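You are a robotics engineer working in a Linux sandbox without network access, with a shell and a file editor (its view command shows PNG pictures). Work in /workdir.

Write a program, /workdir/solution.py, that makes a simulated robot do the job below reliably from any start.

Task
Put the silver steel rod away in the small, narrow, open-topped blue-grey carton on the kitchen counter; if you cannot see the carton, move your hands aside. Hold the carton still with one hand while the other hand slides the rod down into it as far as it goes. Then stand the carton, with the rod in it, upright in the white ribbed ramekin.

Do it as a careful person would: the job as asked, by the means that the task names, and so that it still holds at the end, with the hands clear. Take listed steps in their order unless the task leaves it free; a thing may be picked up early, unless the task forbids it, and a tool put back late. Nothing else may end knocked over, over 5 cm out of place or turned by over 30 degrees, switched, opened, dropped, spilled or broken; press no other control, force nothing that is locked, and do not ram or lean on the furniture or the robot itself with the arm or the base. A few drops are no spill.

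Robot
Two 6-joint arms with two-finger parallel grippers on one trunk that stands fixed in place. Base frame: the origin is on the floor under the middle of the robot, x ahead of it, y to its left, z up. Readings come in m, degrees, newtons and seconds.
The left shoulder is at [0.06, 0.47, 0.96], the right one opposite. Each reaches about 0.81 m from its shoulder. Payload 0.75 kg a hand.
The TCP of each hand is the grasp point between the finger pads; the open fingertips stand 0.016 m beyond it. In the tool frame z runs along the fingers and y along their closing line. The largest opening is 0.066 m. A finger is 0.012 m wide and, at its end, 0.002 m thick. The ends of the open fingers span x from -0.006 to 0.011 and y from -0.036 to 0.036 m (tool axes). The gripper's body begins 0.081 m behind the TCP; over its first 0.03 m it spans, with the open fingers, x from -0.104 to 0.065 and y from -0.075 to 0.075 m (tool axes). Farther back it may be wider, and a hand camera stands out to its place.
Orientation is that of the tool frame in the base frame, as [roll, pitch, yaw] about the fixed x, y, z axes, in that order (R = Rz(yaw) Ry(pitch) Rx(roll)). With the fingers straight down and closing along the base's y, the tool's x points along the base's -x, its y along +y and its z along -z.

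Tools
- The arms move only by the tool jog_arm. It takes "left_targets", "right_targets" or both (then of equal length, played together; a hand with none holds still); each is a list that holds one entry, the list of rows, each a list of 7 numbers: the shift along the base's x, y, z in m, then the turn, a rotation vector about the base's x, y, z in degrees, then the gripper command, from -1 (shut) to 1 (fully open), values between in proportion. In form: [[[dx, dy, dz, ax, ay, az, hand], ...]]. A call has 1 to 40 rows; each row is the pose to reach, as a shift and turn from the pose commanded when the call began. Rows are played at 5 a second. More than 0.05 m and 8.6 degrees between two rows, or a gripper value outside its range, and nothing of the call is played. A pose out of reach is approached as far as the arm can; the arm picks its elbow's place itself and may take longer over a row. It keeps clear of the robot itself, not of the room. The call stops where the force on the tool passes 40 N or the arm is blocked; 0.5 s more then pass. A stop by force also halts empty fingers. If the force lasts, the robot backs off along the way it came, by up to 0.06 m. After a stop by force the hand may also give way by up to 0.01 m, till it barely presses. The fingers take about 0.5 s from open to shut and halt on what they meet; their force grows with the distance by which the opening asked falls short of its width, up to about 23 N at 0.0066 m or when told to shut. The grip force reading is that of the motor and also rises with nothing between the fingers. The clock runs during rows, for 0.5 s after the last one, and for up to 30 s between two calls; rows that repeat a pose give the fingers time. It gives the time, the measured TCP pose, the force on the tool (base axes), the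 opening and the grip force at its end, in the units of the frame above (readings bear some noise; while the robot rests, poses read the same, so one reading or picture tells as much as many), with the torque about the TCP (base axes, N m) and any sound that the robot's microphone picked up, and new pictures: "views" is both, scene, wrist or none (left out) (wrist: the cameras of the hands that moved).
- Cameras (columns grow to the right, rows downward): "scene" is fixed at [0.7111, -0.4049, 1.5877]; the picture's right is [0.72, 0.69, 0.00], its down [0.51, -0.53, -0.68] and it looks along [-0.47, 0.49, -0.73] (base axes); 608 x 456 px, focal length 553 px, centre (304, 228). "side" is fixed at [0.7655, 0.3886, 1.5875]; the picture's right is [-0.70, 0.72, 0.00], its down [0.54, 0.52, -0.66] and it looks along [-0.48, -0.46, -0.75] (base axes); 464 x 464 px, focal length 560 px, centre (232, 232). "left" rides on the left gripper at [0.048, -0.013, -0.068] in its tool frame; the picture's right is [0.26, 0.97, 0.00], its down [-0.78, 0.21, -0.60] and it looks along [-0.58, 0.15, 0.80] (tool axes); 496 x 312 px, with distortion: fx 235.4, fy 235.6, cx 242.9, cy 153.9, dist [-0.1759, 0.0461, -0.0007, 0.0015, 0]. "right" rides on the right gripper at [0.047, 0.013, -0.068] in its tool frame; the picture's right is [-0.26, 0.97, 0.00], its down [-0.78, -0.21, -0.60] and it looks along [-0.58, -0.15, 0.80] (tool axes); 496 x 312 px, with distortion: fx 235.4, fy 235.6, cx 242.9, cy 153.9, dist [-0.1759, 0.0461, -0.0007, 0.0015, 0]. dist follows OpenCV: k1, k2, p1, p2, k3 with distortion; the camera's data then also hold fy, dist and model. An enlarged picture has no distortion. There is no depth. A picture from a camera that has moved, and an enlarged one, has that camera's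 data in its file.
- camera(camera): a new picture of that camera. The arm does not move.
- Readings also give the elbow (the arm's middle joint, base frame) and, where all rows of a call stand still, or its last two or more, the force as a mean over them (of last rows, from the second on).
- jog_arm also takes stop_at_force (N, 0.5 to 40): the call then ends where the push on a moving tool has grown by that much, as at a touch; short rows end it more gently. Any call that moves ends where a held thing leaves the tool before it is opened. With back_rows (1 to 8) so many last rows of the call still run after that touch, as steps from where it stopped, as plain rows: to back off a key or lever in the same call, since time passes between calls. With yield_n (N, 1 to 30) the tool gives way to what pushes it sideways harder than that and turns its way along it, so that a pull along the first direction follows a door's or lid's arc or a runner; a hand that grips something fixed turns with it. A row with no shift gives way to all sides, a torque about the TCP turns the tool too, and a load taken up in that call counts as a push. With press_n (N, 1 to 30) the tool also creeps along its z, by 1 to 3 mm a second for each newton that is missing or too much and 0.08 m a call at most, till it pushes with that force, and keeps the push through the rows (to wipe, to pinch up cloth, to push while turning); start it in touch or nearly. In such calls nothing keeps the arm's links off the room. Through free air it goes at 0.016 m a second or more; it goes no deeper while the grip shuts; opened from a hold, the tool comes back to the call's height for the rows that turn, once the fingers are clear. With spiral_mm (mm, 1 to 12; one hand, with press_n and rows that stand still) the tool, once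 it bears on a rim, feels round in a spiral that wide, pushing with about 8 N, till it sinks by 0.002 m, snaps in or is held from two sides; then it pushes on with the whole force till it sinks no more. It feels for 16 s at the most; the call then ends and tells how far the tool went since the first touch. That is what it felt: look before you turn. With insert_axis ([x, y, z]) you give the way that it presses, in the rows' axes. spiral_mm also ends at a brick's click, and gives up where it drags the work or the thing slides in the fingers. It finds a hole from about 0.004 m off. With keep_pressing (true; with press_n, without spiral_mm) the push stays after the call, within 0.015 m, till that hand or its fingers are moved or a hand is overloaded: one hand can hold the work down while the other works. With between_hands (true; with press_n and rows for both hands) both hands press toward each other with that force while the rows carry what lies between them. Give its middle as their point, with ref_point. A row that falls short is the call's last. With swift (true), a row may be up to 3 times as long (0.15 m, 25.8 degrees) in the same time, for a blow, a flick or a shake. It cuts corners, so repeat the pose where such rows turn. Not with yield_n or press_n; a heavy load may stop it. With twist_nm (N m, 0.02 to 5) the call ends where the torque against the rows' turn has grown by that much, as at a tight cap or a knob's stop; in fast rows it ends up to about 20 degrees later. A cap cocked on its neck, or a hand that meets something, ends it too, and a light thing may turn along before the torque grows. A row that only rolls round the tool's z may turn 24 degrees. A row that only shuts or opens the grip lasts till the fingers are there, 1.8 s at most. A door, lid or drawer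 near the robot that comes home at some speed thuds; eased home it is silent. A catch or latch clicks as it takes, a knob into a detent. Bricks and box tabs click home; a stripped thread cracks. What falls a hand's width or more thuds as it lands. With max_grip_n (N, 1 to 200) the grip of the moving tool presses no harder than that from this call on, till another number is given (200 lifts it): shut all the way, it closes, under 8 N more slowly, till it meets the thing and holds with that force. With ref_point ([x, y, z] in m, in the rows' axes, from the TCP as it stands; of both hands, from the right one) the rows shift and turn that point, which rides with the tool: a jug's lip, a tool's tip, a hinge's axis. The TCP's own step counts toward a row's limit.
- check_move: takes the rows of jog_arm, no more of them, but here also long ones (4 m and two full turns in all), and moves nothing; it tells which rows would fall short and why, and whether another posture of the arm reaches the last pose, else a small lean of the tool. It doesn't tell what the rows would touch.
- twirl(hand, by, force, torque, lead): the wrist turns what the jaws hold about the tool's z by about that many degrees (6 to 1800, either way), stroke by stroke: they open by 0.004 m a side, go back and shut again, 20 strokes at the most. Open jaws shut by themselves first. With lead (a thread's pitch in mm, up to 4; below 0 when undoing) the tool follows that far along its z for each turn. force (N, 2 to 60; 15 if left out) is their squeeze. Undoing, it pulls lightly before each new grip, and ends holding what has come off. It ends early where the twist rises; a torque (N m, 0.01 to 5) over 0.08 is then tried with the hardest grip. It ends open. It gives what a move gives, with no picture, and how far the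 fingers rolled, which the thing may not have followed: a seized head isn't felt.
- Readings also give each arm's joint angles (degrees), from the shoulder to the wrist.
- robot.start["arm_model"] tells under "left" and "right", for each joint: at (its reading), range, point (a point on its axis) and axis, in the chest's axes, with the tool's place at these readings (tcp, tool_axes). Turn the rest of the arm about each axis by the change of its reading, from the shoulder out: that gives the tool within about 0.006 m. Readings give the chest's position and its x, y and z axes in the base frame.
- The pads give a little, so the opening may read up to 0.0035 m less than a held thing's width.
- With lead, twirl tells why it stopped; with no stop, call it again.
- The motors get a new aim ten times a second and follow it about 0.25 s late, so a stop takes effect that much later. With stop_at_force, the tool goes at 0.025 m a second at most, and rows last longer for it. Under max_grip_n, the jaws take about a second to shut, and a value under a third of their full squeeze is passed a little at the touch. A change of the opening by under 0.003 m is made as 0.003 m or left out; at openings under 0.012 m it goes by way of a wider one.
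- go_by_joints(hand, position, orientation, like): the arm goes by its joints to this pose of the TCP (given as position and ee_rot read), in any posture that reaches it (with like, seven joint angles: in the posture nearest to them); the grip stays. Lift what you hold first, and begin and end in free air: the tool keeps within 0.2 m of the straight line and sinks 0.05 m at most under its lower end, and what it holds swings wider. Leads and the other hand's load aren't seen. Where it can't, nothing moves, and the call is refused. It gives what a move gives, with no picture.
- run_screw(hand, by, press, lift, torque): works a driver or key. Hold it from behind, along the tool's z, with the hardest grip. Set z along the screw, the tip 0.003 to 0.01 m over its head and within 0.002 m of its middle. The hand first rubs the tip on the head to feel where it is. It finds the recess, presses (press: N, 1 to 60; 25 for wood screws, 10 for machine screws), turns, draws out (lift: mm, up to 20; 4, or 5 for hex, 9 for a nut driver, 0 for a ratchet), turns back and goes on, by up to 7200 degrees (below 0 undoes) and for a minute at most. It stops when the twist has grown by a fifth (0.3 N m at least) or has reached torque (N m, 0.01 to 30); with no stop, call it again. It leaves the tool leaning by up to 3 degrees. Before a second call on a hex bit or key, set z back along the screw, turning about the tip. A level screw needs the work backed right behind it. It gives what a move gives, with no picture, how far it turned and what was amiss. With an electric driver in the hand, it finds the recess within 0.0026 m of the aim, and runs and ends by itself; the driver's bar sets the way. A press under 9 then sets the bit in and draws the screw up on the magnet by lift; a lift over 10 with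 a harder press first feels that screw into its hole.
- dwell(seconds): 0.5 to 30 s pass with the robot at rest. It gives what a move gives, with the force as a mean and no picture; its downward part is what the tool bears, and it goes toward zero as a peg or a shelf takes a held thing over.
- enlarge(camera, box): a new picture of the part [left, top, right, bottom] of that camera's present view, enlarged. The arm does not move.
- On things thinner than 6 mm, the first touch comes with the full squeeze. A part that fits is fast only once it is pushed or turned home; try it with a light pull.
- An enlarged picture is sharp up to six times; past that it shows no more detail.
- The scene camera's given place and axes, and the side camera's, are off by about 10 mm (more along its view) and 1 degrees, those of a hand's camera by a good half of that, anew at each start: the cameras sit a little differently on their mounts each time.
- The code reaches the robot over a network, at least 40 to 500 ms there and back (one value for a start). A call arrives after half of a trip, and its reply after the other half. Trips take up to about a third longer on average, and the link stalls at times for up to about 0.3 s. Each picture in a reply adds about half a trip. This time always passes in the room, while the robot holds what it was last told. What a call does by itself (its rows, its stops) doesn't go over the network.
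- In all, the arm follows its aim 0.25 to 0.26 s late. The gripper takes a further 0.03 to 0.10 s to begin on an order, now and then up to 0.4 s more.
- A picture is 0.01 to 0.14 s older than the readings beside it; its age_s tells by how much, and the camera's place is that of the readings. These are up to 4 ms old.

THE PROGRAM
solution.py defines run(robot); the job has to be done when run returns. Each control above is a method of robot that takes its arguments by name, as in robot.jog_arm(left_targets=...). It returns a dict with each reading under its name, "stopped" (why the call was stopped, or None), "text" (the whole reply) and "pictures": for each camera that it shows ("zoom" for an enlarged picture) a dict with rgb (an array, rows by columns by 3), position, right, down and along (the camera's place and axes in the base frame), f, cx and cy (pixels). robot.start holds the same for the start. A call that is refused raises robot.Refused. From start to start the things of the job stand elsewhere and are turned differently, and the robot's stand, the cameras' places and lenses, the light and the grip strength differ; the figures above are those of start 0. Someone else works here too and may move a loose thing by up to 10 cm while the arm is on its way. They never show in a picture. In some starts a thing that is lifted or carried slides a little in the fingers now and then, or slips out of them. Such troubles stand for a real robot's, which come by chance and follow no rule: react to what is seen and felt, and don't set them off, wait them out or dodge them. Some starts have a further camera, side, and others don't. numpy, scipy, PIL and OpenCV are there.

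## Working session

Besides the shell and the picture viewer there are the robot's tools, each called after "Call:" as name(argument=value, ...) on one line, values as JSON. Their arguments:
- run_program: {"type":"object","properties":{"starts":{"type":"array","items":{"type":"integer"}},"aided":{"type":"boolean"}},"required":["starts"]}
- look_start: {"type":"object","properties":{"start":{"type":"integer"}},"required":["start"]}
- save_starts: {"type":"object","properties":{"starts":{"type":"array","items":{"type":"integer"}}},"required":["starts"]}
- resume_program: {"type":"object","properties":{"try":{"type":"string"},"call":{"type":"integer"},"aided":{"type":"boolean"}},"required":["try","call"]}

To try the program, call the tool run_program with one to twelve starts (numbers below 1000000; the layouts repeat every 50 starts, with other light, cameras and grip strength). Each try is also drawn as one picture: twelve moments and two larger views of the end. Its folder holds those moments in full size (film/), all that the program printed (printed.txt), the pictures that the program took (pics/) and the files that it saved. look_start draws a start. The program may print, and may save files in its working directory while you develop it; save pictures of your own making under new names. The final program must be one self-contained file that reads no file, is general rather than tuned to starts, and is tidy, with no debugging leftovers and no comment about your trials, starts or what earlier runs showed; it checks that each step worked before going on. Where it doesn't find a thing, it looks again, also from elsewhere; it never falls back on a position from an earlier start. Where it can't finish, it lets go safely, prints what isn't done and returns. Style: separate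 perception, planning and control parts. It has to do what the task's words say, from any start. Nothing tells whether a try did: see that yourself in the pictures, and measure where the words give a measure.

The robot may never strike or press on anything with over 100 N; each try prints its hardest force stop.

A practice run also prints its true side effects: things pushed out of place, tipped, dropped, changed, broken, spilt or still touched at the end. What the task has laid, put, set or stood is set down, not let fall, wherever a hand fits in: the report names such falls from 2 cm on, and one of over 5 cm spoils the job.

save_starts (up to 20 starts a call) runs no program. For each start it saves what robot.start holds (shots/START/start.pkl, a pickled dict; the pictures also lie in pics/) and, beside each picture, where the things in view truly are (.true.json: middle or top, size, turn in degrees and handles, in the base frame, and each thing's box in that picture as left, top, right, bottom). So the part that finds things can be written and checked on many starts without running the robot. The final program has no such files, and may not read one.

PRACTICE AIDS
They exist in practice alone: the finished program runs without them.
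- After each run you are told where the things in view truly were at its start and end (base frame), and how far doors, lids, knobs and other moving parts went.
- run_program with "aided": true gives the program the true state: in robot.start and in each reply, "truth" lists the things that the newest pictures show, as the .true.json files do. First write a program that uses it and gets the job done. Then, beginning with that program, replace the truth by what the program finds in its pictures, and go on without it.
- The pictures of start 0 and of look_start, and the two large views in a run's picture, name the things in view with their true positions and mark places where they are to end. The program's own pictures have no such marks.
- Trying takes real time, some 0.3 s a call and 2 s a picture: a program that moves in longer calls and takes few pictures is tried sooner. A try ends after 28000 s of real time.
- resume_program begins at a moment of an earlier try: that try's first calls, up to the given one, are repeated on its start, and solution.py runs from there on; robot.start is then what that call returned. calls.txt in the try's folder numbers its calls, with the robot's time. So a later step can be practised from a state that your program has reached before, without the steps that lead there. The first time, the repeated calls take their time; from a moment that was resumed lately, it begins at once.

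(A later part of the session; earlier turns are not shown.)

```bash
cd /workdir && ls && wc -l src/* && cat build.sh && cat src/p1_geometry.py
```

```text
build.sh
dev
mk.py
pics
runs
sheet.py
shots
solution.py
src
start0
tab.py
view
  182 src/p1_geometry.py
  242 src/p2a_calib.py
  323 src/p2b_things.py
  373 src/p3_planning.py
  160 src/p4_control.py
  311 src/p5_job.py
 1591 total
#!/bin/bash
cd /workdir
cat src/p1_geometry.py src/p2a_calib.py src/p2b_things.py src/p3_planning.py src/p4_control.py src/p5_job.py > solution.py
[ "$1" = final ] || cat dev/devlog.py >> solution.py
python -c "import ast;ast.parse(open('solution.py').read())" && wc -l solution.py
"""Put the steel rod into its carton and stand the carton in the ramekin.

The arms' readings are off by some degrees, so the robot first calibrates itself: it matches
the counter's grain between the scene camera and the hand cameras. Things are then located by
fitting their shapes to the pictures. The right hand holds the carton, the left slides the rod
in, and the right carries both to the ramekin. After any mishap it looks again and replans.

Poses are 4 x 4 matrices in the base frame; lengths are in metres.
"""
from contextlib import suppress
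from copy import copy
from dataclasses import dataclass, field, replace
from functools import cached_property
from itertools import islice, product

import cv2
import numpy as np
from scipy.optimize import least_squares
from scipy.spatial.distance import cdist
from scipy.spatial.transform import Rotation

# ======================================================================================
# Geometry and kinematics
# ======================================================================================

COUNTER_Z = 0.89
# Carton frame: origin in the middle of its base, x along its wide side, z toward its mouth.
CARTON_SIZE = np.array([0.032, 0.022, 0.070])
CARTON_LIP, CARTON_FLOOR, CARTON_STRIPE = 0.0017, 0.004, (0.0450, 0.0474)
CARTON_DEPTH = CARTON_SIZE[2] - CARTON_FLOOR
# Rod frame: origin at its blunt head, z toward its tapered tip.
ROD_LENGTH, ROD_RADIUS = 0.120, 0.0055
ROD_PROFILE = ([0, 0.062, 0.066, 0.108, 0.120], [0.0055, 0.0055, 0.0042, 0.0042, 0.0026])  # radius along it
RAMEKIN_RADIUS, RAMEKIN_MOUTH, RAMEKIN_FOOT = 0.0445, 0.040, 0.042
RAMEKIN_HEIGHT, RAMEKIN_FLOOR = 0.046, 0.008

HANDS = ("left", "right")
SHOULDER = {"left": np.array([0.06, 0.47, 0.96]), "right": np.array([0.06, -0.47, 0.96])}
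UPPER_ARM, FOREARM, WRIST_TO_TCP = 0.3059, 0.3, 0.2
FINGERTIP, MAX_OPENING = 0.016, 0.066
PAD = np.array([0.004, 0, 0.009])  # where the fingers pinch, in the tool frame
WRIST_TO_TOOL = np.array([[0.0, 0, 1], [0, 1, 0], [-1, 0, 0]])
X, Y, UP = np.eye(3)


def unit(v):
    return v / np.linalg.norm(v, axis=-1, keepdims=True)


def turn(axis, angle):
    """Rotation matrix about the x, y or z axis (0, 1 or 2), by an angle in radians."""
    i, j = (axis + 1) % 3, (axis + 2) % 3
    matrix = np.eye(3)
    matrix[i, i] = matrix[j, j] = np.cos(angle)
    matrix[j, i], matrix[i, j] = np.sin(angle), -np.sin(angle)
    return matrix


def frame(position=(0, 0, 0), axes=np.eye(3)):
    pose = np.eye(4)
    pose[:3, :3], pose[:3, 3] = axes, position
    return pose


def twist(steps):
    """Poses from steps of six numbers: a shift and a rotation vector."""
    steps = np.asarray(steps, float)
    poses = np.broadcast_to(np.eye(4), steps.shape[:-1] + (4, 4)).copy()
    poses[..., :3, :3] = Rotation.from_rotvec(steps[..., 3:]).as_matrix()
    poses[..., :3, 3] = steps[..., :3]
    return poses


def difference(start, end):
    """Shift and rotation vector, in base axes, that lead from one pose to another."""
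    return end[:3, 3] - start[:3, 3], Rotation.from_matrix(end[:3, :3] @ start[:3, :3].T).as_rotvec()


def blend(start, end, share):
    shift, rotation = difference(start, end)
    axes = Rotation.from_rotvec(share * rotation).as_matrix() @ start[:3, :3]
    return frame(start[:3, 3] + share * shift, axes)


def shifted(pose, shift):
    return frame(pose[:3, 3] + shift, pose[:3, :3])


def place(pose, points):
    """Points given in the frame of a pose, in base coordinates."""
    return np.asarray(points) @ pose[:3, :3].T + pose[:3, 3]


def heading_of(direction):
    return np.degrees(np.arctan2(direction[1], direction[0]))


def tilt_of(pose):
    return np.degrees(np.arccos(np.clip(pose[2, 2], -1, 1)))


def standing(position, yaw):
    return frame(position, turn(2, np.radians(yaw)))


def tool_pose(position, heading, pitch):
    """Fingers that point toward `heading`, `pitch` degrees below level, and close level."""
    return frame(position, turn(2, np.radians(heading)) @ turn(1, np.radians(pitch)) @ WRIST_TO_TOOL)


def forward(hand, joints):
    """Tool pose for the joints: base, shoulder, elbow, forearm roll, wrist pitch, wrist roll."""
    upper = turn(2, joints[0]) @ turn(1, joints[1])
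    fore = upper @ turn(1, joints[2])
    wrist = fore @ turn(0, joints[3]) @ turn(1, joints[4]) @ turn(0, joints[5])
    position = SHOULDER[hand] + UPPER_ARM * upper[:, 0] + FOREARM * fore[:, 0] + WRIST_TO_TCP * wrist[:, 0]
    return frame(position, wrist @ WRIST_TO_TOOL)


def inverse(hand, pose):
    """Joints for a tool pose, with the elbow up. Out of reach, the elbow comes out straight."""
    reach = pose[:3, 3] - WRIST_TO_TCP * pose[:3, 2] - SHOULDER[hand]
    span = np.linalg.norm(reach)
    base = np.arctan2(reach[1], reach[0])
    rise = np.arccos(np.clip((span ** 2 + UPPER_ARM ** 2 - FOREARM ** 2) / (2 * span * UPPER_ARM), -1, 1))
    shoulder = -np.arcsin(reach[2] / span) - rise
    elbow = np.arccos(np.clip((span ** 2 - UPPER_ARM ** 2 - FOREARM ** 2) / (2 * UPPER_ARM * FOREARM), -1, 1))
    m = (turn(2, base) @ turn(1, shoulder + elbow)).T @ pose[:3, :3] @ WRIST_TO_TOOL.T
    return np.array([base, shoulder, elbow, np.arctan2(m[1, 0], -m[2, 0]),
                     np.arccos(np.clip(m[0, 0], -1, 1)), np.arctan2(m[0, 1], m[0, 2])])


def read_pose(reply, hand):
    axes = Rotation.from_euler("xyz", reply[f"{hand}_ee_rot"], degrees=True).as_matrix()
    return frame(reply[f"{hand}_position"], axes)


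# Bodies are rows of (x, y, z, radius): balls that together cover a thing.

def balls(start, end, count):
    return np.linspace(start, end, count)


def placed(pose, body):
    return np.column_stack([place(pose, body[:, :3]), body[:, 3]])


def joined(*bodies):
    return np.vstack([np.zeros((0, 4))] + [body for body in bodies if body is not None])


CARTON_BODY = joined(*(balls([x, 0, 0.012, 0.012], [x, 0, 0.060, 0.012], 5) for x in (-0.006, 0.006)))
ROD_BODY = balls([0, 0, ROD_RADIUS, ROD_RADIUS], [0, 0, ROD_LENGTH - ROD_RADIUS, ROD_RADIUS], 12)
RAMEKIN_BODY = np.array([[0.040 * np.cos(a), 0.040 * np.sin(a), z, 0.006]
                         for a in np.radians(np.arange(0, 360, 15)) for z in (0.008, 0.019, 0.030, 0.040)])
FINGER_BODY = np.vstack([np.stack([balls([0.002, 0.003, 0.011, 0.004], [-0.015, 0.017, -0.054, 0.012], 7),
                                   balls([0.006, 0.003, 0.011, 0.004], [0.017, 0.017, -0.054, 0.012], 7)],
                                  1).reshape(-1, 4), [0, 0.017, -0.068, 0.018]])
PALM_BODY = joined(balls([0, -0.057, -0.088, 0.023], [0, 0.057, -0.088, 0.023], 6),
                   balls([-0.045, 0, -0.112, 0.020], [-0.087, 0, -0.113, 0.030], 2),
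                   balls([0.030, 0, -0.086, 0.016], [0.048, 0, -0.080, 0.021], 2),
                   balls([-0.008, 0, -0.125, 0.033], [0, 0, -0.200, 0.038], 3))
FINGER_BALLS, FINGERTIP_BALLS = 2 * len(FINGER_BODY), 12


def arm_body(hand, joints, opening):
    """Fingers, palm and forearm in base coordinates, in order from the fingertips back."""
    tool = forward(hand, joints)
    finger = FINGER_BODY + [0, opening / 2, 0, 0]
    fingers = np.stack([finger, finger * [1, -1, 1, 1]], 1).reshape(-1, 4)
    elbow = SHOULDER[hand] + UPPER_ARM * (turn(2, joints[0]) @ turn(1, joints[1]))[:, 0]
    wrist = place(tool, -WRIST_TO_TCP * UP)
    return joined(placed(tool, joined(fingers, PALM_BODY)), balls([*wrist, 0.04], [*elbow, 0.04], 7)[1:])


def gap(body, others):
    """Least distance between the surfaces of two bodies."""
    if not len(others):
        return np.inf
    return (cdist(body[:, :3], others[:, :3]) - body[:, 3:] - others[:, 3]).min()
```

```bash
cd /workdir && cat src/p2b_things.py
```

```text
# ======================================================================================
# Perception: the three things
# ======================================================================================

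# An outline tells what a thing should look like from an eye point, in the thing's own frame.
# Each row is a point, a direction and three weights: for a line in that direction, for blueness,
# and for a picture that does not change along that direction.

def marks(points, direction, line=0.0, blue=0.0, even=0.0):
    points = np.reshape(points, (-1, 3))
    return np.column_stack([points, np.broadcast_to(direction, points.shape),
                            np.broadcast_to([line, blue, even], (len(points), 3))])


def spaced(start, end, spacing=0.005):
    count = max(2, round(np.linalg.norm(end - start) / spacing))
    return start + np.outer((np.arange(count) + 0.5) / count, end - start)


SW, BW = 1, 1
def carton_outline(eye, _):
    half, middle = CARTON_SIZE / 2, CARTON_SIZE[2] / 2 * UP
    faces = {(axis, sign): sign * (eye - middle)[axis] > half[axis] for axis in range(3) for sign in (-1, 1)}
    rows = []
    for axis, first, second in product(range(3), (-1, 1), (-1, 1)):
        a, b = (axis + 1) % 3, (axis + 2) % 3
        along, out = np.eye(3)[axis], first * np.eye(3)[a] + second * np.eye(3)[b]
        edge = spaced(middle + (out - along) * half, middle + (out + along) * half)
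        shown = int(faces[a, first]) + int(faces[b, second])
        if shown == 1:
            aside = unit(np.cross(along, eye - edge[0]))
            aside *= 0.0012 * np.sign(aside @ out)
            rows += [marks(edge, along, line=1), marks(edge - aside, along, blue=BW), marks(edge + aside, along, blue=-BW)]
        elif shown == 2:
            rows.append(marks(edge, along, line=0.4))
    for axis, sign in product(range(2), (-1, 1)):
        along, out = np.eye(3)[1 - axis], sign * np.eye(3)[axis]
        if faces[axis, sign]:
            foot = spaced((out - 0.9 * along) * half, (out + 0.9 * along) * half)
            rows += [marks(foot + height * UP, along, line=SW) for height in CARTON_STRIPE]
        if faces[2, 1]:
            lip = spaced((out - along) * (half - CARTON_LIP), (out + along) * (half - CARTON_LIP))
            rows.append(marks(lip + 2 * middle, along, line=0.6))
    return np.vstack(rows)


def rod_outline(eye, up):
    aside = unit(np.cross(UP, eye))

    def around(*degrees):
        return np.outer(np.sin(np.radians(degrees)), aside) + np.outer(np.cos(np.radians(degrees)), np.cross(aside, UP))

    def sky(normal):
        """Steel looks bluish where it mirrors the ceiling, and not where it mirrors the counter."""
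        toward = unit(eye - ROD_LENGTH / 2 * UP)
        return np.clip(3 * (2 * (toward @ normal) * normal - toward) @ up, -1, 1)

    heights = spaced(0 * UP, ROD_LENGTH * UP, 0.003)
    radii = np.interp(heights[:, 2], *ROD_PROFILE)[:, None]
    blue = np.mean([sky(out) for out in around(-20, 0, 20)])
    rows = [marks(heights + radii * out, UP, line=0.5, blue=0.35 * blue, even=1) for out in around(-30, 30)]
    for side in (-aside, aside):
        rows += [marks(heights + 0.95 * radii * side, UP, line=1, blue=0.15 * max(blue, 0)),
                 marks(heights + (radii + 0.0015) * side, UP, line=-0.6, blue=-0.5 * max(blue, 0), even=-1)]
    for end, out, radius in ((0, -1, ROD_PROFILE[1][0]), (ROD_LENGTH, 1, ROD_PROFILE[1][-1])):
        front = radius * around(-50, -23, 0, 23, 50) + end * UP
        for step in (0.002, 0.005, 0.008):
            rows += [marks(front + out * step * UP, UP, line=-0.7, blue=-0.3 * max(blue, 0)),
                     marks(front - out * step * UP, UP, line=0.7, blue=0.3 * max(blue, 0))]
        facing = out * unit(eye - end * UP)[2]
        rim = around(*range(-60, 300 if facing > 0 else 61, 20))
        weight = radius / ROD_RADIUS * (1 + 2 * max(facing, 0))
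        rows.append(marks(radius * rim + end * UP, np.cross(UP, rim), line=weight))
        if facing > 0.4:
            rows += [marks(0.55 * radius * rim + end * UP, np.cross(UP, rim), line=-0.5 * weight, even=0.5 * weight),
                     marks((radius + 0.002) * rim + end * UP, np.cross(UP, rim), even=-0.5 * weight)]
    return np.vstack(rows)


def rod_head_outline(eye, up):
    """The part of the rod that sticks out of the carton."""
    outline = rod_outline(eye, up)
    return outline[outline[:, 2] < ROD_LENGTH - CARTON_DEPTH - 0.003]


def ramekin_outline(eye, _):
    angles = np.radians(np.arange(0, 360, 6))
    out = np.column_stack([np.cos(angles), np.sin(angles), 0 * angles])
    along = np.cross(UP, out)
    near = out @ eye > RAMEKIN_RADIUS
    rim = (RAMEKIN_HEIGHT - 0.001) * UP
    rows = [marks((RAMEKIN_RADIUS * out + rim)[~near], along[~near], line=1),
            marks(RAMEKIN_MOUTH * out + rim, along, line=1),
            marks((RAMEKIN_FOOT * out + 0.002 * UP)[near], along[near], line=1),
            marks((RAMEKIN_RADIUS - 0.002) * out[~near] + rim, UP, blue=1),
            marks((RAMEKIN_RADIUS + 0.003) * out[~near] + rim, UP, blue=-1)]
    return np.vstack(rows)


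def evidence(view, outline, poses, softness):
    """How well each pose of an outline fits a view; `softness` is a blur in metres."""
    points = np.einsum("pij,nj->pni", poses[:, :3, :3], outline[:, :3]) + poses[:, None, :3, 3]
    pixels = view.project(points)
    ahead = view.project(points[0] + 1e-3 * outline[:, 3:6] @ poses[0, :3, :3].T) - pixels[0]
    angles = 2 * np.arctan2(ahead[:, 1], ahead[:, 0])
    line, blue, even = outline[:, 6:].T
    weights = np.column_stack([(line + even) * np.cos(angles), (line + even) * np.sin(angles), blue, -even])
    features = view.features(softness * view.scale(points[0].mean(0)))
    return np.einsum("pnc,nc->p", sample(features, pixels), weights)


@dataclass
class Fit:
    pose: np.ndarray
    quality: float  # share of the visible outline that the pictures confirm
    seen: float  # how many whole outlines the views show together

    @property
    def merit(self):
        return self.quality * self.seen / (self.seen + 0.3)


def fit(thing, views, guess, spread, axes=np.eye(3), reluctance=0.0, finest=0.0004):
    """The best pose near a guess.

    `spread` is the guess's doubt, as shifts and turns along the axes. With `reluctance`, each such
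    doubt of change has to be earned by so much more evidence.
    """
    random, spread = np.random.default_rng(0), np.array(spread, float)
    reach = np.array([1, 1, 1, *[thing.middle[2]] * 3])
    softness = max((spread * reach).max(), 2 * finest)
    pivot, change = frame(place(guess, thing.middle), axes), np.zeros(6)
    local = np.linalg.solve(pivot, guess)
    while True:
        changes = change + random.normal(size=(150, 6)) * np.minimum(spread, softness / reach)
        changes[0] = change
        poses = pivot @ twist(changes) @ local
        scores, seen, weight = 0, 0, 0
        for view in views:
            whole = thing.outline(np.linalg.solve(poses[0], view.pose)[:3, 3], poses[0, 2, :3])
            shown = whole[view.sees(place(poses[0], whole[:, :3]))]
            if len(shown) > len(whole) / 10:
                scores = scores + evidence(view, shown, poses, max(softness / 2, finest))
                seen += len(shown) / len(whole)
                weight += shown[:, 6:8].clip(0).sum()
        if not seen:
            return Fit(guess, 0.0, 0.0)
        ranks = np.argsort(scores / weight * seen - reluctance * np.abs(changes / (spread + 1e-9)).sum(1))
        if softness < finest:
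            return Fit(poses[ranks[-1]], scores[ranks[-1]] / weight, seen)
        change, softness = changes[ranks[-5:]].mean(0), 0.72 * softness


SEARCH_STEP = 2 * MAP_STEP
SEARCH_POINTS = MAP_POINTS[20:640:2, 180:1160:2]
KERNEL_Y, KERNEL_X = np.meshgrid(*[SEARCH_STEP * np.arange(-45, 46)] * 2)
KERNEL_RADIUS = np.hypot(KERNEL_X, KERNEL_Y)


def top_view(views, front, height):
    """The features on a level plane above the counter, averaged over the views that show it."""
    points = SEARCH_POINTS + np.float32(height * UP)
    total, count = 0, 0.5
    for view in views:
        seen = (view.sees(points) & (points[..., 0] > front + 0.012))[..., None]
        total = total + seen * features_of(sample(view.rgb, view.project(points)), view.tint)
        count = count + seen
    return np.float32(total / count)


def mean_over(image, region):
    return cv2.filter2D(image, -1, np.float32(region / region.sum()))


def peaks(response, count):
    highest = cv2.dilate(response, np.ones((21, 21), np.uint8))
    cells = np.argwhere((response == highest) & (response > 0.01))
    return [tuple(cell) for cell in cells[np.argsort(-response[tuple(cells.T)])[:count]]]


def carton_sightings(views, front):
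    blue = top_view(views, front, 0.02)[..., 2].clip(0)
    around = mean_over(blue, (KERNEL_RADIUS > 0.04) & (KERNEL_RADIUS < 0.07))
    response = mean_over(blue, KERNEL_RADIUS < 0.012) - 2 * around
    return [resting_cartons(SEARCH_POINTS[cell]) for cell in peaks(response, 3)]


def resting_cartons(point):
    """Poses of the carton at a point of the counter: upright, and lying on either side."""
    poses = [standing(point, yaw) for yaw in range(0, 180, 45)]
    for side, yaw in product((0, 1), range(0, 360, 45)):
        lying = frame(axes=turn(1, np.pi / 2) @ turn(2, side * np.pi / 2)) @ frame(-CARTON.middle)
        poses.append(standing(point + CARTON_SIZE[side] / 2 * UP, yaw) @ lying)
    return poses


def rod_sightings(views, front):
    top = top_view(views, front, ROD_RADIUS)
    headings, responses = np.radians(np.arange(0, 180, 5)), []
    for heading in headings:
        along = np.abs(KERNEL_X * np.cos(heading) + KERNEL_Y * np.sin(heading))
        aside = np.abs(KERNEL_Y * np.cos(heading) - KERNEL_X * np.sin(heading))
        lines = top @ np.float32([-np.cos(2 * heading), np.sin(2 * heading), 0, 0])
        lines = lines + top[..., 2].clip(0, 0.3)
        body = mean_over(lines, (along < ROD_LENGTH / 2) & (aside < ROD_RADIUS))
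        beyond = mean_over(lines, (along > 0.065) & (along < 0.09) & (aside < ROD_RADIUS))
        beside = mean_over(lines, (along < ROD_LENGTH / 2) & (aside > 0.009) & (aside < 0.02))
        responses.append(body - beyond.clip(0) - beside.clip(0))
    best = headings[np.argmax(responses, 0)]
    return [[lying_rod(SEARCH_POINTS[cell], best[cell] + flip) for flip in (0, np.pi)]
            for cell in peaks(np.max(responses, 0), 8)]


def lying_rod(middle, heading):
    axes = turn(2, heading) @ turn(1, np.pi / 2)
    return frame([*middle[:2], COUNTER_Z + ROD_RADIUS] - ROD_LENGTH / 2 * axes[:, 2], axes)


def ramekin_sightings(views, front):
    top = top_view(views, front, RAMEKIN_HEIGHT)
    ring = np.abs(KERNEL_RADIUS - (RAMEKIN_RADIUS + RAMEKIN_MOUTH) / 2) < 0.004
    angle = 2 * np.arctan2(KERNEL_Y, KERNEL_X)
    response = sum(cv2.filter2D(top[..., k], -1, np.float32(ring * wave / ring.sum()))
                   for k, wave in enumerate((np.cos(angle), -np.sin(angle))))
    return [[standing(SEARCH_POINTS[cell], 0)] for cell in peaks(response, 3)]


@dataclass(frozen=True, eq=False)
class Thing:
    name: str
    outline: callable
    sightings: callable  # for each place where it may be, some poses to try
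    body: np.ndarray
    middle: np.ndarray
    least_merit: float  # of a fit that counts as the thing


CARTON = Thing("carton", carton_outline, carton_sightings, CARTON_BODY, CARTON_SIZE[2] / 2 * UP, 0.25)
ROD = Thing("rod", rod_outline, rod_sightings, ROD_BODY, ROD_LENGTH / 2 * UP, 0.29)
ROD_HEAD = replace(ROD, outline=rod_head_outline, least_merit=0.21)
RAMEKIN = Thing("ramekin", ramekin_outline, ramekin_sightings, RAMEKIN_BODY, RAMEKIN_HEIGHT / 2 * UP, 0.2)


def sharpest(views, point, count=4):
    """The views that show a point best."""
    shown = [view for view in views if view.sees(point + 0.015 * UP)]
    return sorted(shown, key=lambda view: -view.scale(point))[:count]


def on_counter(thing, shift, turning=0.15):
    """The doubt in the pose of a thing that rests on the counter."""
    return [shift, shift, 0, 0, 0, 0 if thing is RAMEKIN else turning]


IN_FINGERS = np.array([0.006, 0.0015, 0.004, 0.015, 0.07, 0.015])  # along the tool's axes: a thing slides and swings
IN_CARTON = [0.0015, 0.0015, 0.001, 0.025, 0.025, 0]  # along the carton's axes


def pinched(tool, pose):
    """Where a thing ends up once the fingers have centred and squared it."""
    local = np.linalg.solve(tool, pose)
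    across = max(local[:3, 0], local[:3, 1], key=lambda axis: abs(axis[1]))
    square = Rotation.from_rotvec(np.cross(across * np.sign(across[1]), Y)).as_matrix()
    local = frame(PAD, square) @ frame(-PAD) @ local
    local[1, 3] = 0
    return tool @ local


def swung(tool, pose):
    """Poses of a held thing after it has swung about the pads."""
    pads = tool @ frame(PAD)
    return [pads @ frame(axes=turn(1, angle)) @ np.linalg.solve(pads, pose) for angle in np.arange(-5, 6) * 0.15]


def leaning_rods(carton):
    """The ways in which the rod may rest in the carton. It may have slid out a way if that has fallen."""
    poses, slides = [], [0] if tilt_of(carton) < 60 else [0, 0.013, 0.026, 0.039]
    for slid, foot, mouth, side in product(slides, (0, -0.008, 0.008), (0, -0.007, 0.007), (-0.002, 0.002)):
        tip = np.array([foot, -side, CARTON_FLOOR + slid])
        down = unit(tip - [mouth, side, CARTON_SIZE[2]])
        across = unit(np.cross(Y, down))
        poses.append(carton @ frame(tip - ROD_LENGTH * down, np.column_stack([across, np.cross(down, across), down])))
    return poses


def reversed_rod(pose):
    return pose @ frame(ROD_LENGTH * UP, turn(0, np.pi))


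def best_fit(thing, views, guesses, *doubt):
    return max((fit(thing, views, guess, *doubt) for guess in guesses), key=lambda found: found.merit)


# ======================================================================================
# Perception: the rest of the counter
# ======================================================================================

def sort_pixels(view):
    """The pixels that show the counter's speckled stone, and those that show something dark or blue."""
    grey = blur(brightness(view.rgb), 0.8)
    speckle = np.abs(grey - blur(grey, 1.6))
    busy = cv2.medianBlur(np.uint8(np.minimum(4000 * speckle, 255)), 7) > 32
    grey, blue = blur(grey, 1.5), blur(blueness(view.rgb), 1.5) - view.tint
    stone = cv2.morphologyEx(np.uint8(busy & (blue < 0.08) & (grey > np.log(45))), cv2.MORPH_OPEN, np.ones((9, 9)))
    usual = np.median(grey[stone > 0]) if stone.any() else 0
    return np.dstack([stone, (grey < usual - 0.7) | ((blue > 0.25) & (grey < usual))])


def map_counter(views):
    """The x of the counter's front edge, and the feet of whatever stands tall on the counter."""
    grid = MAP_POINTS[:620:10, 150:1150:10]
    points = grid[:, :, None] + np.outer([0, 0.05, 0.06, 0.07, 0.08, 0.09], UP)
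    votes, count = 0, 0
    for view in views:
        seen = view.sees(points)[..., None]
        votes = votes + seen * sample(sort_pixels(view), view.project(points)).astype(int)
        count = count + seen
    bare = votes[:, :, 0, 0] >= 0.5 * count[:, :, 0, 0]
    foreign = (votes[:, :, 1:, 1] > np.maximum(1, 0.6 * count[:, :, 1:, 0])).any(2)
    front = grid[np.argmax(bare[:, 40:80].mean(1) > 0.6), 0, 0]
    return front, grid[foreign & ~bare & (grid[..., 0] > front + 0.03)]
```

```bash
cd /workdir && cat src/p3_planning.py
```

```text
# ======================================================================================
# Planning
# ======================================================================================

MIRROR = {"right": np.ones(6), "left": np.array([-1, 1, 1, -1, 1, -1])}
PARKED = {"left": np.radians([-5, -104, 88, 0, 106, 0]), "right": np.radians([-35, -104, 88, 0, 106, 0])}
# Right-arm postures that look down on the work area and between them turn every joint.
SURVEY = np.radians([[42, -76, 72, 0, 94, 42], [29, -51, 50, 52, 68, 130], [36, -66, 75, 58, 58, 35],
                     [61, -66, 60, -30, 96, -2], [62, -50, 48, -48, 76, -125], [27, -52, 42, 27, 84, -150]])
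# Joint limits, which also keep the elbow and the wrist from getting straight.
LOWEST, HIGHEST = np.radians([[-150, -130, 14, -160, 13, -172], [150, 30, 150, 160, 119, 172]])
COMFORT = np.radians([20, 20, 30, 30, 22, 25])
BENT_ELBOW = np.radians(37)  # with a straighter elbow, the joints' friction reads as a force that stops the arm
HOLD_HEIGHT, ROD_GRIP = 0.048, 0.032  # where the pads go: above the carton's base, below the rod's head
HOVER = 0.012
EASY = 3.0  # a plan that costs less is taken as it is
REGRASP = 4.0  # the cost of letting go of the carton and taking it anew


@dataclass
class World:
    """What the robot believes about the counter."""

    front: float = 0.0  # x of its front edge
    clutter: np.ndarray = field(default_factory=joined)
    poses: dict = field(default_factory=dict)

    def with_pose(self, thing, pose):
        """The world after a thing, with what is in it, has moved."""
        move = pose @ np.linalg.inv(self.poses[thing])
        return replace(self, poses=self.poses | {part: move @ self.poses[part] for part in self.group(thing)})

    def body(self, *things):
        return joined(*(placed(self.poses[thing], thing.body) for thing in things if thing in self.poses))

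    def body_without(self, *things):
        return self.body(*(thing for thing in self.poses if thing not in things))

    def group(self, thing):
        return (CARTON, ROD) if thing is CARTON and self.packed else (thing,)

    @property
    def rod_depth(self):
        """How far the rod reaches into the carton."""
        if CARTON not in self.poses or ROD not in self.poses:
            return 0
        ends = place(np.linalg.solve(self.poses[CARTON], self.poses[ROD]), [0 * UP, ROD_LENGTH * UP])
        end = ends[ends[:, 2].argmin()]
        within = (np.abs(end[:2]) < CARTON_SIZE[:2] / 2 + 0.002).all() and end[2] > -0.01
        return max(CARTON_SIZE[2] - end[2], 0) if within else 0

    @property
    def packed(self):
        return self.rod_depth > CARTON_DEPTH / 2

    @property
    def carton_stands(self):
        return CARTON in self.poses and tilt_of(self.poses[CARTON]) < 8

    @property
    def carton_in_ramekin(self):
        return (CARTON in self.poses and RAMEKIN in self.poses
                and np.linalg.norm((self.poses[CARTON] - self.poses[RAMEKIN])[:2, 3]) < RAMEKIN_MOUTH - 0.01)

    def undone(self):
        """The parts of the job that are still to do."""
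        parts = {"the rod is not in the carton": self.packed,
                 "the carton does not stand upright in the ramekin": self.carton_stands and self.carton_in_ramekin}
        return [text for text, done in parts.items() if not done]


def displacement(thing, before, after):
    """How far a thing has moved, at the point where that is most."""
    points = thing.body[:, :3]
    return np.linalg.norm(place(after, points) - place(before, points), axis=1).max()


def clutter_at(feet, world):
    """A body for the tall things with these feet, without those that belong to the job."""
    known = world.body_without()
    feet = feet[cdist(feet[:, :2], known[:, :2]).min(1) > 0.05]
    feet = np.unique(np.round(feet / 0.03), axis=0) * 0.03
    return joined(*(balls([x, y, COUNTER_Z + 0.03, 0.03], [x, y, COUNTER_Z + 0.16, 0.03], 4) for x, y, _ in feet))


def at_rest(world, thing):
    """The pose that a thing takes when it is left where it was last known to be."""
    pose = world.poses[thing]
    if thing is ROD:
        return lying_rod(place(pose, ROD.middle), np.radians(heading_of(pose[:3, 2])))
    if thing is CARTON and tilt_of(pose) < 30:
        return standing([*pose[:2, 3], COUNTER_Z + RAMEKIN_FLOOR * world.carton_in_ramekin], heading_of(pose[:3, 0]))
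    return pose


@dataclass
class Grasp:
    hand: str
    thing: Thing
    offset: np.ndarray  # the tool's pose in the frame of the thing
    width: float
    cost: float = 0.0
    origin: np.ndarray = None  # where the thing was taken from

    @property
    def opening(self):
        return self.width + 0.028


def straight(hand, poses):
    """Joint positions along straight moves of the tool from each pose to the next."""
    yield inverse(hand, poses[0])
    for start, end in zip(poses, poses[1:]):
        shift, rotation = difference(start, end)
        count = int(max(np.linalg.norm(shift) / 0.02, np.linalg.norm(rotation) / 0.15)) + 1
        for step in range(count):
            yield inverse(hand, blend(start, end, (step + 1) / count))


def strain(joints):
    """0 for an easy posture, more near the limits and infinite beyond them."""
    room = np.minimum(joints - LOWEST, HIGHEST - joints)
    if room.min() < 0:
        return np.inf
    return np.sum(np.maximum(0, 1 - room / COMFORT) ** 2) + 40 * max(0, BENT_ELBOW - joints[2])


def path_cost(world, hand, path, opening, obstacles, between=joined(), load=joined(), margin=0.004):
    """The worst strain and tightness on a path. `between` may be between the fingers, `load` rides in them."""
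    postures, worst = [], 0
    for joints in path:
        worst = max(worst, strain(joints))
        if worst == np.inf or (postures and np.abs(joints - postures[-1]).max() > 0.5):
            return np.inf
        postures.append(joints)
    least, near_clutter = np.inf, False
    for joints in postures[::-1]:
        body, held = arm_body(hand, joints, opening), placed(forward(hand, joints), load)
        height = (body[FINGERTIP_BALLS:, 2] - body[FINGERTIP_BALLS:, 3]).min() - COUNTER_Z
        least = min(least, height, gap(joined(body, held), obstacles), gap(body[FINGER_BALLS:], between))
        if least < margin or (held[:, 2] - held[:, 3]).min(initial=np.inf) < COUNTER_Z - 0.003:
            return np.inf
        near_clutter = near_clutter or gap(body, world.clutter) < 0
    return worst + max(0, 1 - (least - margin) / 0.012) ** 2 + 2 * near_clutter


def cheapest(options, limit=None):
    """Of pairs of a cost and a choice, the cheapest one, looking at `limit` possible ones at most."""
    possible = islice((option for option in options if option[0] < np.inf), limit)
    return min(possible, key=lambda option: option[0], default=(np.inf, None))


def way_in(hand, pose):
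    """Tool poses that lead to a grasp: high above it, close before it, and there."""
    near = shifted(pose, -0.045 * pose[:3, 2])
    inward = unit((SHOULDER[hand] - near[:3, 3]) * [1, 1, 0])
    return [shifted(near, 0.05 * UP + 0.012 * inward), near, pose]


def route(world, hand, start, end, opening, obstacles, load=joined()):
    """Joint positions that lead through free air from one posture to another, or None."""
    def raised(joints, height):
        pose = forward(hand, joints)
        return inverse(hand, shifted(pose, height * (UP + 0.5 * unit(SHOULDER[hand] - pose[:3, 3]))))

    def cost(corners):
        path = np.vstack([np.linspace(a, b, int(np.abs(a - b).max() / 0.08) + 2)
                          for a, b in zip([start, *corners], corners)])
        away = np.minimum(np.abs(path - start).max(1), np.abs(path - end).max(1)) > 0.12
        gaps = [clearance(joints) for joints in path[away]]
        return np.inf if min(gaps, default=1) < 0.008 else len(corners) + 200 * max(0, 0.03 - min(gaps, default=1))

    def clearance(joints):
        body = joined(arm_body(hand, joints, opening), placed(forward(hand, joints), load))
        return min(gap(body, obstacles), (body[:, 2] - body[:, 3]).min() - COUNTER_Z,
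                   max(gap(body, world.clutter), 0.01))

    home = SURVEY[0] * MIRROR[hand]
    detours = [[], [home], [raised(home, 0.06)]]
    for height in (0.04, 0.08):
        leave, arrive = raised(start, height), raised(end, height)
        detours += [[leave], [arrive], [leave, arrive], [leave, home, arrive]]
    return cheapest((cost([*detour, end]), [*detour, end]) for detour in detours
                    if all(strain(joints) < np.inf for joints in detour))[1]


def shapes_of_grasp(thing):
    """Ways to pinch a thing: the tool's pose in its frame, the width, and how little it is liked."""
    if thing is CARTON:
        for face, pitch, skew in product(range(0, 360, 90), (20, 25, 35, 45, 60, 75, 90, 105, 120, 135), (0, -18, 18)):
            offset = tool_pose(HOLD_HEIGHT * UP, face + skew, pitch) @ frame(-PAD)
            wide = face % 180 > 0
            yield offset, CARTON_SIZE[1 - wide], 0.2 * wide + 0.3 * (pitch == 20) + 0.3 * (pitch > 90) + abs(skew) / 8
    else:
        for lean, flip in product((0, -15, 15, -30, 30, -45, 45), (np.pi, 0)):
            reach = FINGERTIP - ROD_RADIUS + 0.001 + abs(lean) * 0.00005
            offset = tool_pose(ROD_GRIP * UP, 0, lean) @ frame(axes=turn(2, flip)) @ frame([-PAD[0], 0, -reach])
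            yield offset, 2 * ROD_RADIUS, abs(lean) / 30


def grasps(world, thing, hands=HANDS, suits=lambda offset: True, beside=joined()):
    """The possible grasps of a thing where it is, the best first."""
    found = []
    for hand, (offset, width, dislike) in product(hands, SHAPES_OF_GRASP[thing]):
        pose = world.poses[thing] @ offset
        if suits(offset) and abs(pose[2, 1]) < 0.7 and strain(inverse(hand, pose)) < np.inf:
            grasp = Grasp(hand, thing, offset, width)
            obstacles = joined(world.body_without(thing), beside)
            grasp.cost = dislike + path_cost(world, hand, straight(hand, way_in(hand, pose)), grasp.opening,
                                             obstacles, between=world.body(thing), margin=0.003)
            found.append(grasp)
    return sorted((grasp for grasp in found if grasp.cost < np.inf), key=lambda grasp: grasp.cost)


SHAPES_OF_GRASP = {thing: list(shapes_of_grasp(thing)) for thing in (CARTON, ROD)}


def plan_carry(world, grasp, goal):
    """The cost and the tool poses of the lowest way to take a grasped thing to a goal and leave it."""
    hand, group = grasp.hand, world.group(grasp.thing)
    start, end = world.poses[grasp.thing] @ grasp.offset, goal @ grasp.offset
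    if strain(inverse(hand, end)) == np.inf:
        return np.inf, None
    after = world.with_pose(grasp.thing, goal)
    leaving = path_cost(world, hand, straight(hand, way_in(hand, end)), grasp.opening,
                        after.body_without(*group), between=after.body(*group), margin=0.002)
    if leaving == np.inf:
        return np.inf, None
    load, obstacles = placed(np.linalg.inv(start), world.body(*group)), world.body_without(*group)
    floors = [(body[:, 2] - body[:, 3]).min() - COUNTER_Z for body in (world.body(*group), after.body(*group))]
    for height in (0.016, 0.036, RAMEKIN_HEIGHT + 0.013, 0.08):
        poses = [start, shifted(start, max(height - floors[0], 0) * UP),
                 shifted(end, max(height - floors[1], 0) * UP), end]
        across = path_cost(world, hand, straight(hand, poses[1:3]), grasp.width, obstacles, load=load, margin=0.008)
        if across < np.inf:
            down = path_cost(world, hand, straight(hand, poses[2:]), grasp.width, obstacles, load=load, margin=0.002)
            shift, rotation = difference(start, end)
            effort = np.linalg.norm(shift) + 0.2 * np.linalg.norm(rotation) + 5 * height
            return max(leaving, across, down) + effort, poses[1:]
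    return np.inf, None


def ramekin_goals(world):
    """Poses of the carton standing in the ramekin: in its middle, or a little nearer to the arm."""
    middle = world.poses[RAMEKIN][:3, 3] + RAMEKIN_FLOOR * UP
    nearer = 0.012 * unit((SHOULDER["right"] - middle) * [1, 1, 0])
    return [(cost, standing(middle + shift, yaw))
            for cost, shift in ((0, 0), (1.5, nearer)) for yaw in range(0, 360, 12)]


def plan_delivery(world, grasp, goals):
    """The cheapest carry to any of the goals, which come with a cost of their own."""
    def options():
        for extra, goal in goals:
            cost, poses = plan_carry(world, grasp, goal)
            yield cost + extra, (goal, poses)

    return cheapest(options())


def rod_in_carton(carton, heading, raised=0.0):
    """The rod's pose when it stands on its tip on the carton's floor, or so much higher."""
    floor = place(carton, CARTON_FLOOR * UP)
    axes = turn(2, np.radians(heading)) @ turn(0, np.pi)
    return frame(floor + (ROD_LENGTH + raised) * UP, axes)


def way_down(carton, heading, offset):
    """Tool poses for the rod: off to the side, over the carton's mouth, and all the way down."""
    over = rod_in_carton(carton, heading, CARTON_DEPTH + HOVER) @ offset
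    return [shifted(over, 0.015 * UP - 0.04 * over[:3, 2]), over, rod_in_carton(carton, heading) @ offset]


def plan_insertion(world, holder, offset):
    """The cost and the heading of the left hand's best way down past the holding arm's body."""
    carton, obstacles = world.poses[CARTON], joined(world.body(RAMEKIN), holder)

    def cost(heading):
        poses = way_down(carton, heading, offset)
        if strain(inverse("left", poses[-1])) == np.inf:
            return np.inf
        there = path_cost(world, "left", straight("left", poses), 2 * ROD_RADIUS, obstacles, between=world.body(CARTON))
        if there == np.inf:
            return np.inf
        back = straight("left", way_in("left", poses[-1]))
        return max(there, path_cost(world, "left", back, 2 * ROD_RADIUS + 0.028, obstacles))

    return cheapest((cost(heading), heading) for heading in range(-165, 60, 15))


def hold_suits(offset):
    """A hold has to come from the side, to leave the carton's mouth free."""
    return offset[2, 2] > -0.45


def rod_grasp_suits(offset):
    """With the rod upright, the hand has to point level or a little down, with its camera below."""
    return offset[2, 0] > 0.8 and offset[2, 2] > -0.3


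def plan_packing(world):
    """The cost and the best pair of grasps to hold the carton where it stands and put the rod in."""
    def options():
        for hold in grasps(world, CARTON, ["right"], hold_suits)[:3]:
            holder = arm_body("right", inverse("right", world.poses[CARTON] @ hold.offset), hold.width)
            for pick in grasps(world, ROD, ["left"], rod_grasp_suits, holder)[:1]:
                cost, heading = plan_insertion(world, holder, pick.offset)
                if cost < np.inf:
                    packed = replace(world, poses=world.poses | {ROD: rod_in_carton(world.poses[CARTON], heading)})
                    delivery = plan_delivery(packed, hold, ramekin_goals(world))[0]
                    yield hold.cost + pick.cost + cost + min(delivery, REGRASP), (hold, pick)

    if not world.carton_stands or world.carton_in_ramekin:
        return np.inf, None
    return cheapest(options())


def plan_direct(world, thing, goals):
    """The cost and the best grasp to take a thing straight to any of the goals."""
    ways = [grasp for hand in HANDS for grasp in grasps(world, thing, [hand])[:12]]
    return cheapest((grasp.cost + plan_delivery(world, grasp, goals)[0], grasp) for grasp in ways)


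def free_spots(world, thing):
    """Clear places on the counter for a thing, first those where the arms work with most ease."""
    obstacles, spots = joined(world.body_without(*world.group(thing)), world.clutter), []
    for x, y in product(world.front + np.arange(0.09, 0.28, 0.03), np.arange(-0.11, 0.3, 0.03)):
        if thing is CARTON:
            spots += [(np.hypot(x - 0.47, y - 0.04) + abs(yaw - 80) / 600, standing([x, y, COUNTER_Z], yaw))
                      for yaw in (30, 55, 80, 105)]
        else:
            spots.append((np.hypot(x - 0.44, y - 0.20), lying_rod([x, y], np.pi)))
    spots.sort(key=lambda spot: spot[0])
    return [pose for _, pose in spots if gap(placed(pose, thing.body), obstacles) > 0.04]


def plan_move(world, thing, outlook):
    """The cost, the grasp and the goals of the best move to a spot whose outlook is a low cost."""
    def options():
        for spot in free_spots(world, thing)[:40]:
            later = outlook(world.with_pose(thing, spot))
            if later < np.inf:
                goals = [(0, spot), (0, spot @ frame(axes=turn(2, np.pi)))]
                cost, grasp = plan_direct(world, thing, goals)
                yield cost + later, (grasp, goals)

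    return cheapest(options(), limit=4) if grasps(world, thing) else (np.inf, None)


def plan_next(world):
    """The name of the skill to use next and its arguments, or None."""
    def delivery(after):
        return plan_direct(after, CARTON, ramekin_goals(after))

    def packing(after):
        return plan_packing(after)[0]

    def picking(after):
        return min((grasp.cost for grasp in grasps(after, ROD, ["left"], rod_grasp_suits)), default=np.inf)

    if world.packed:
        cost, grasp = delivery(world)
        direct, moves = ("deliver", [grasp]), [(CARTON, lambda after: delivery(after)[0])]
    else:
        cost, pair = plan_packing(world)
        direct, moves = ("pack", pair), [(CARTON, packing), (ROD, packing), (ROD, picking)]
    for thing, outlook in moves if cost > EASY else []:
        total, move = plan_move(world, thing, outlook)
        if total < cost and (outlook is not picking or cost == np.inf):
            return "move", move
    return direct if cost < np.inf else None
```

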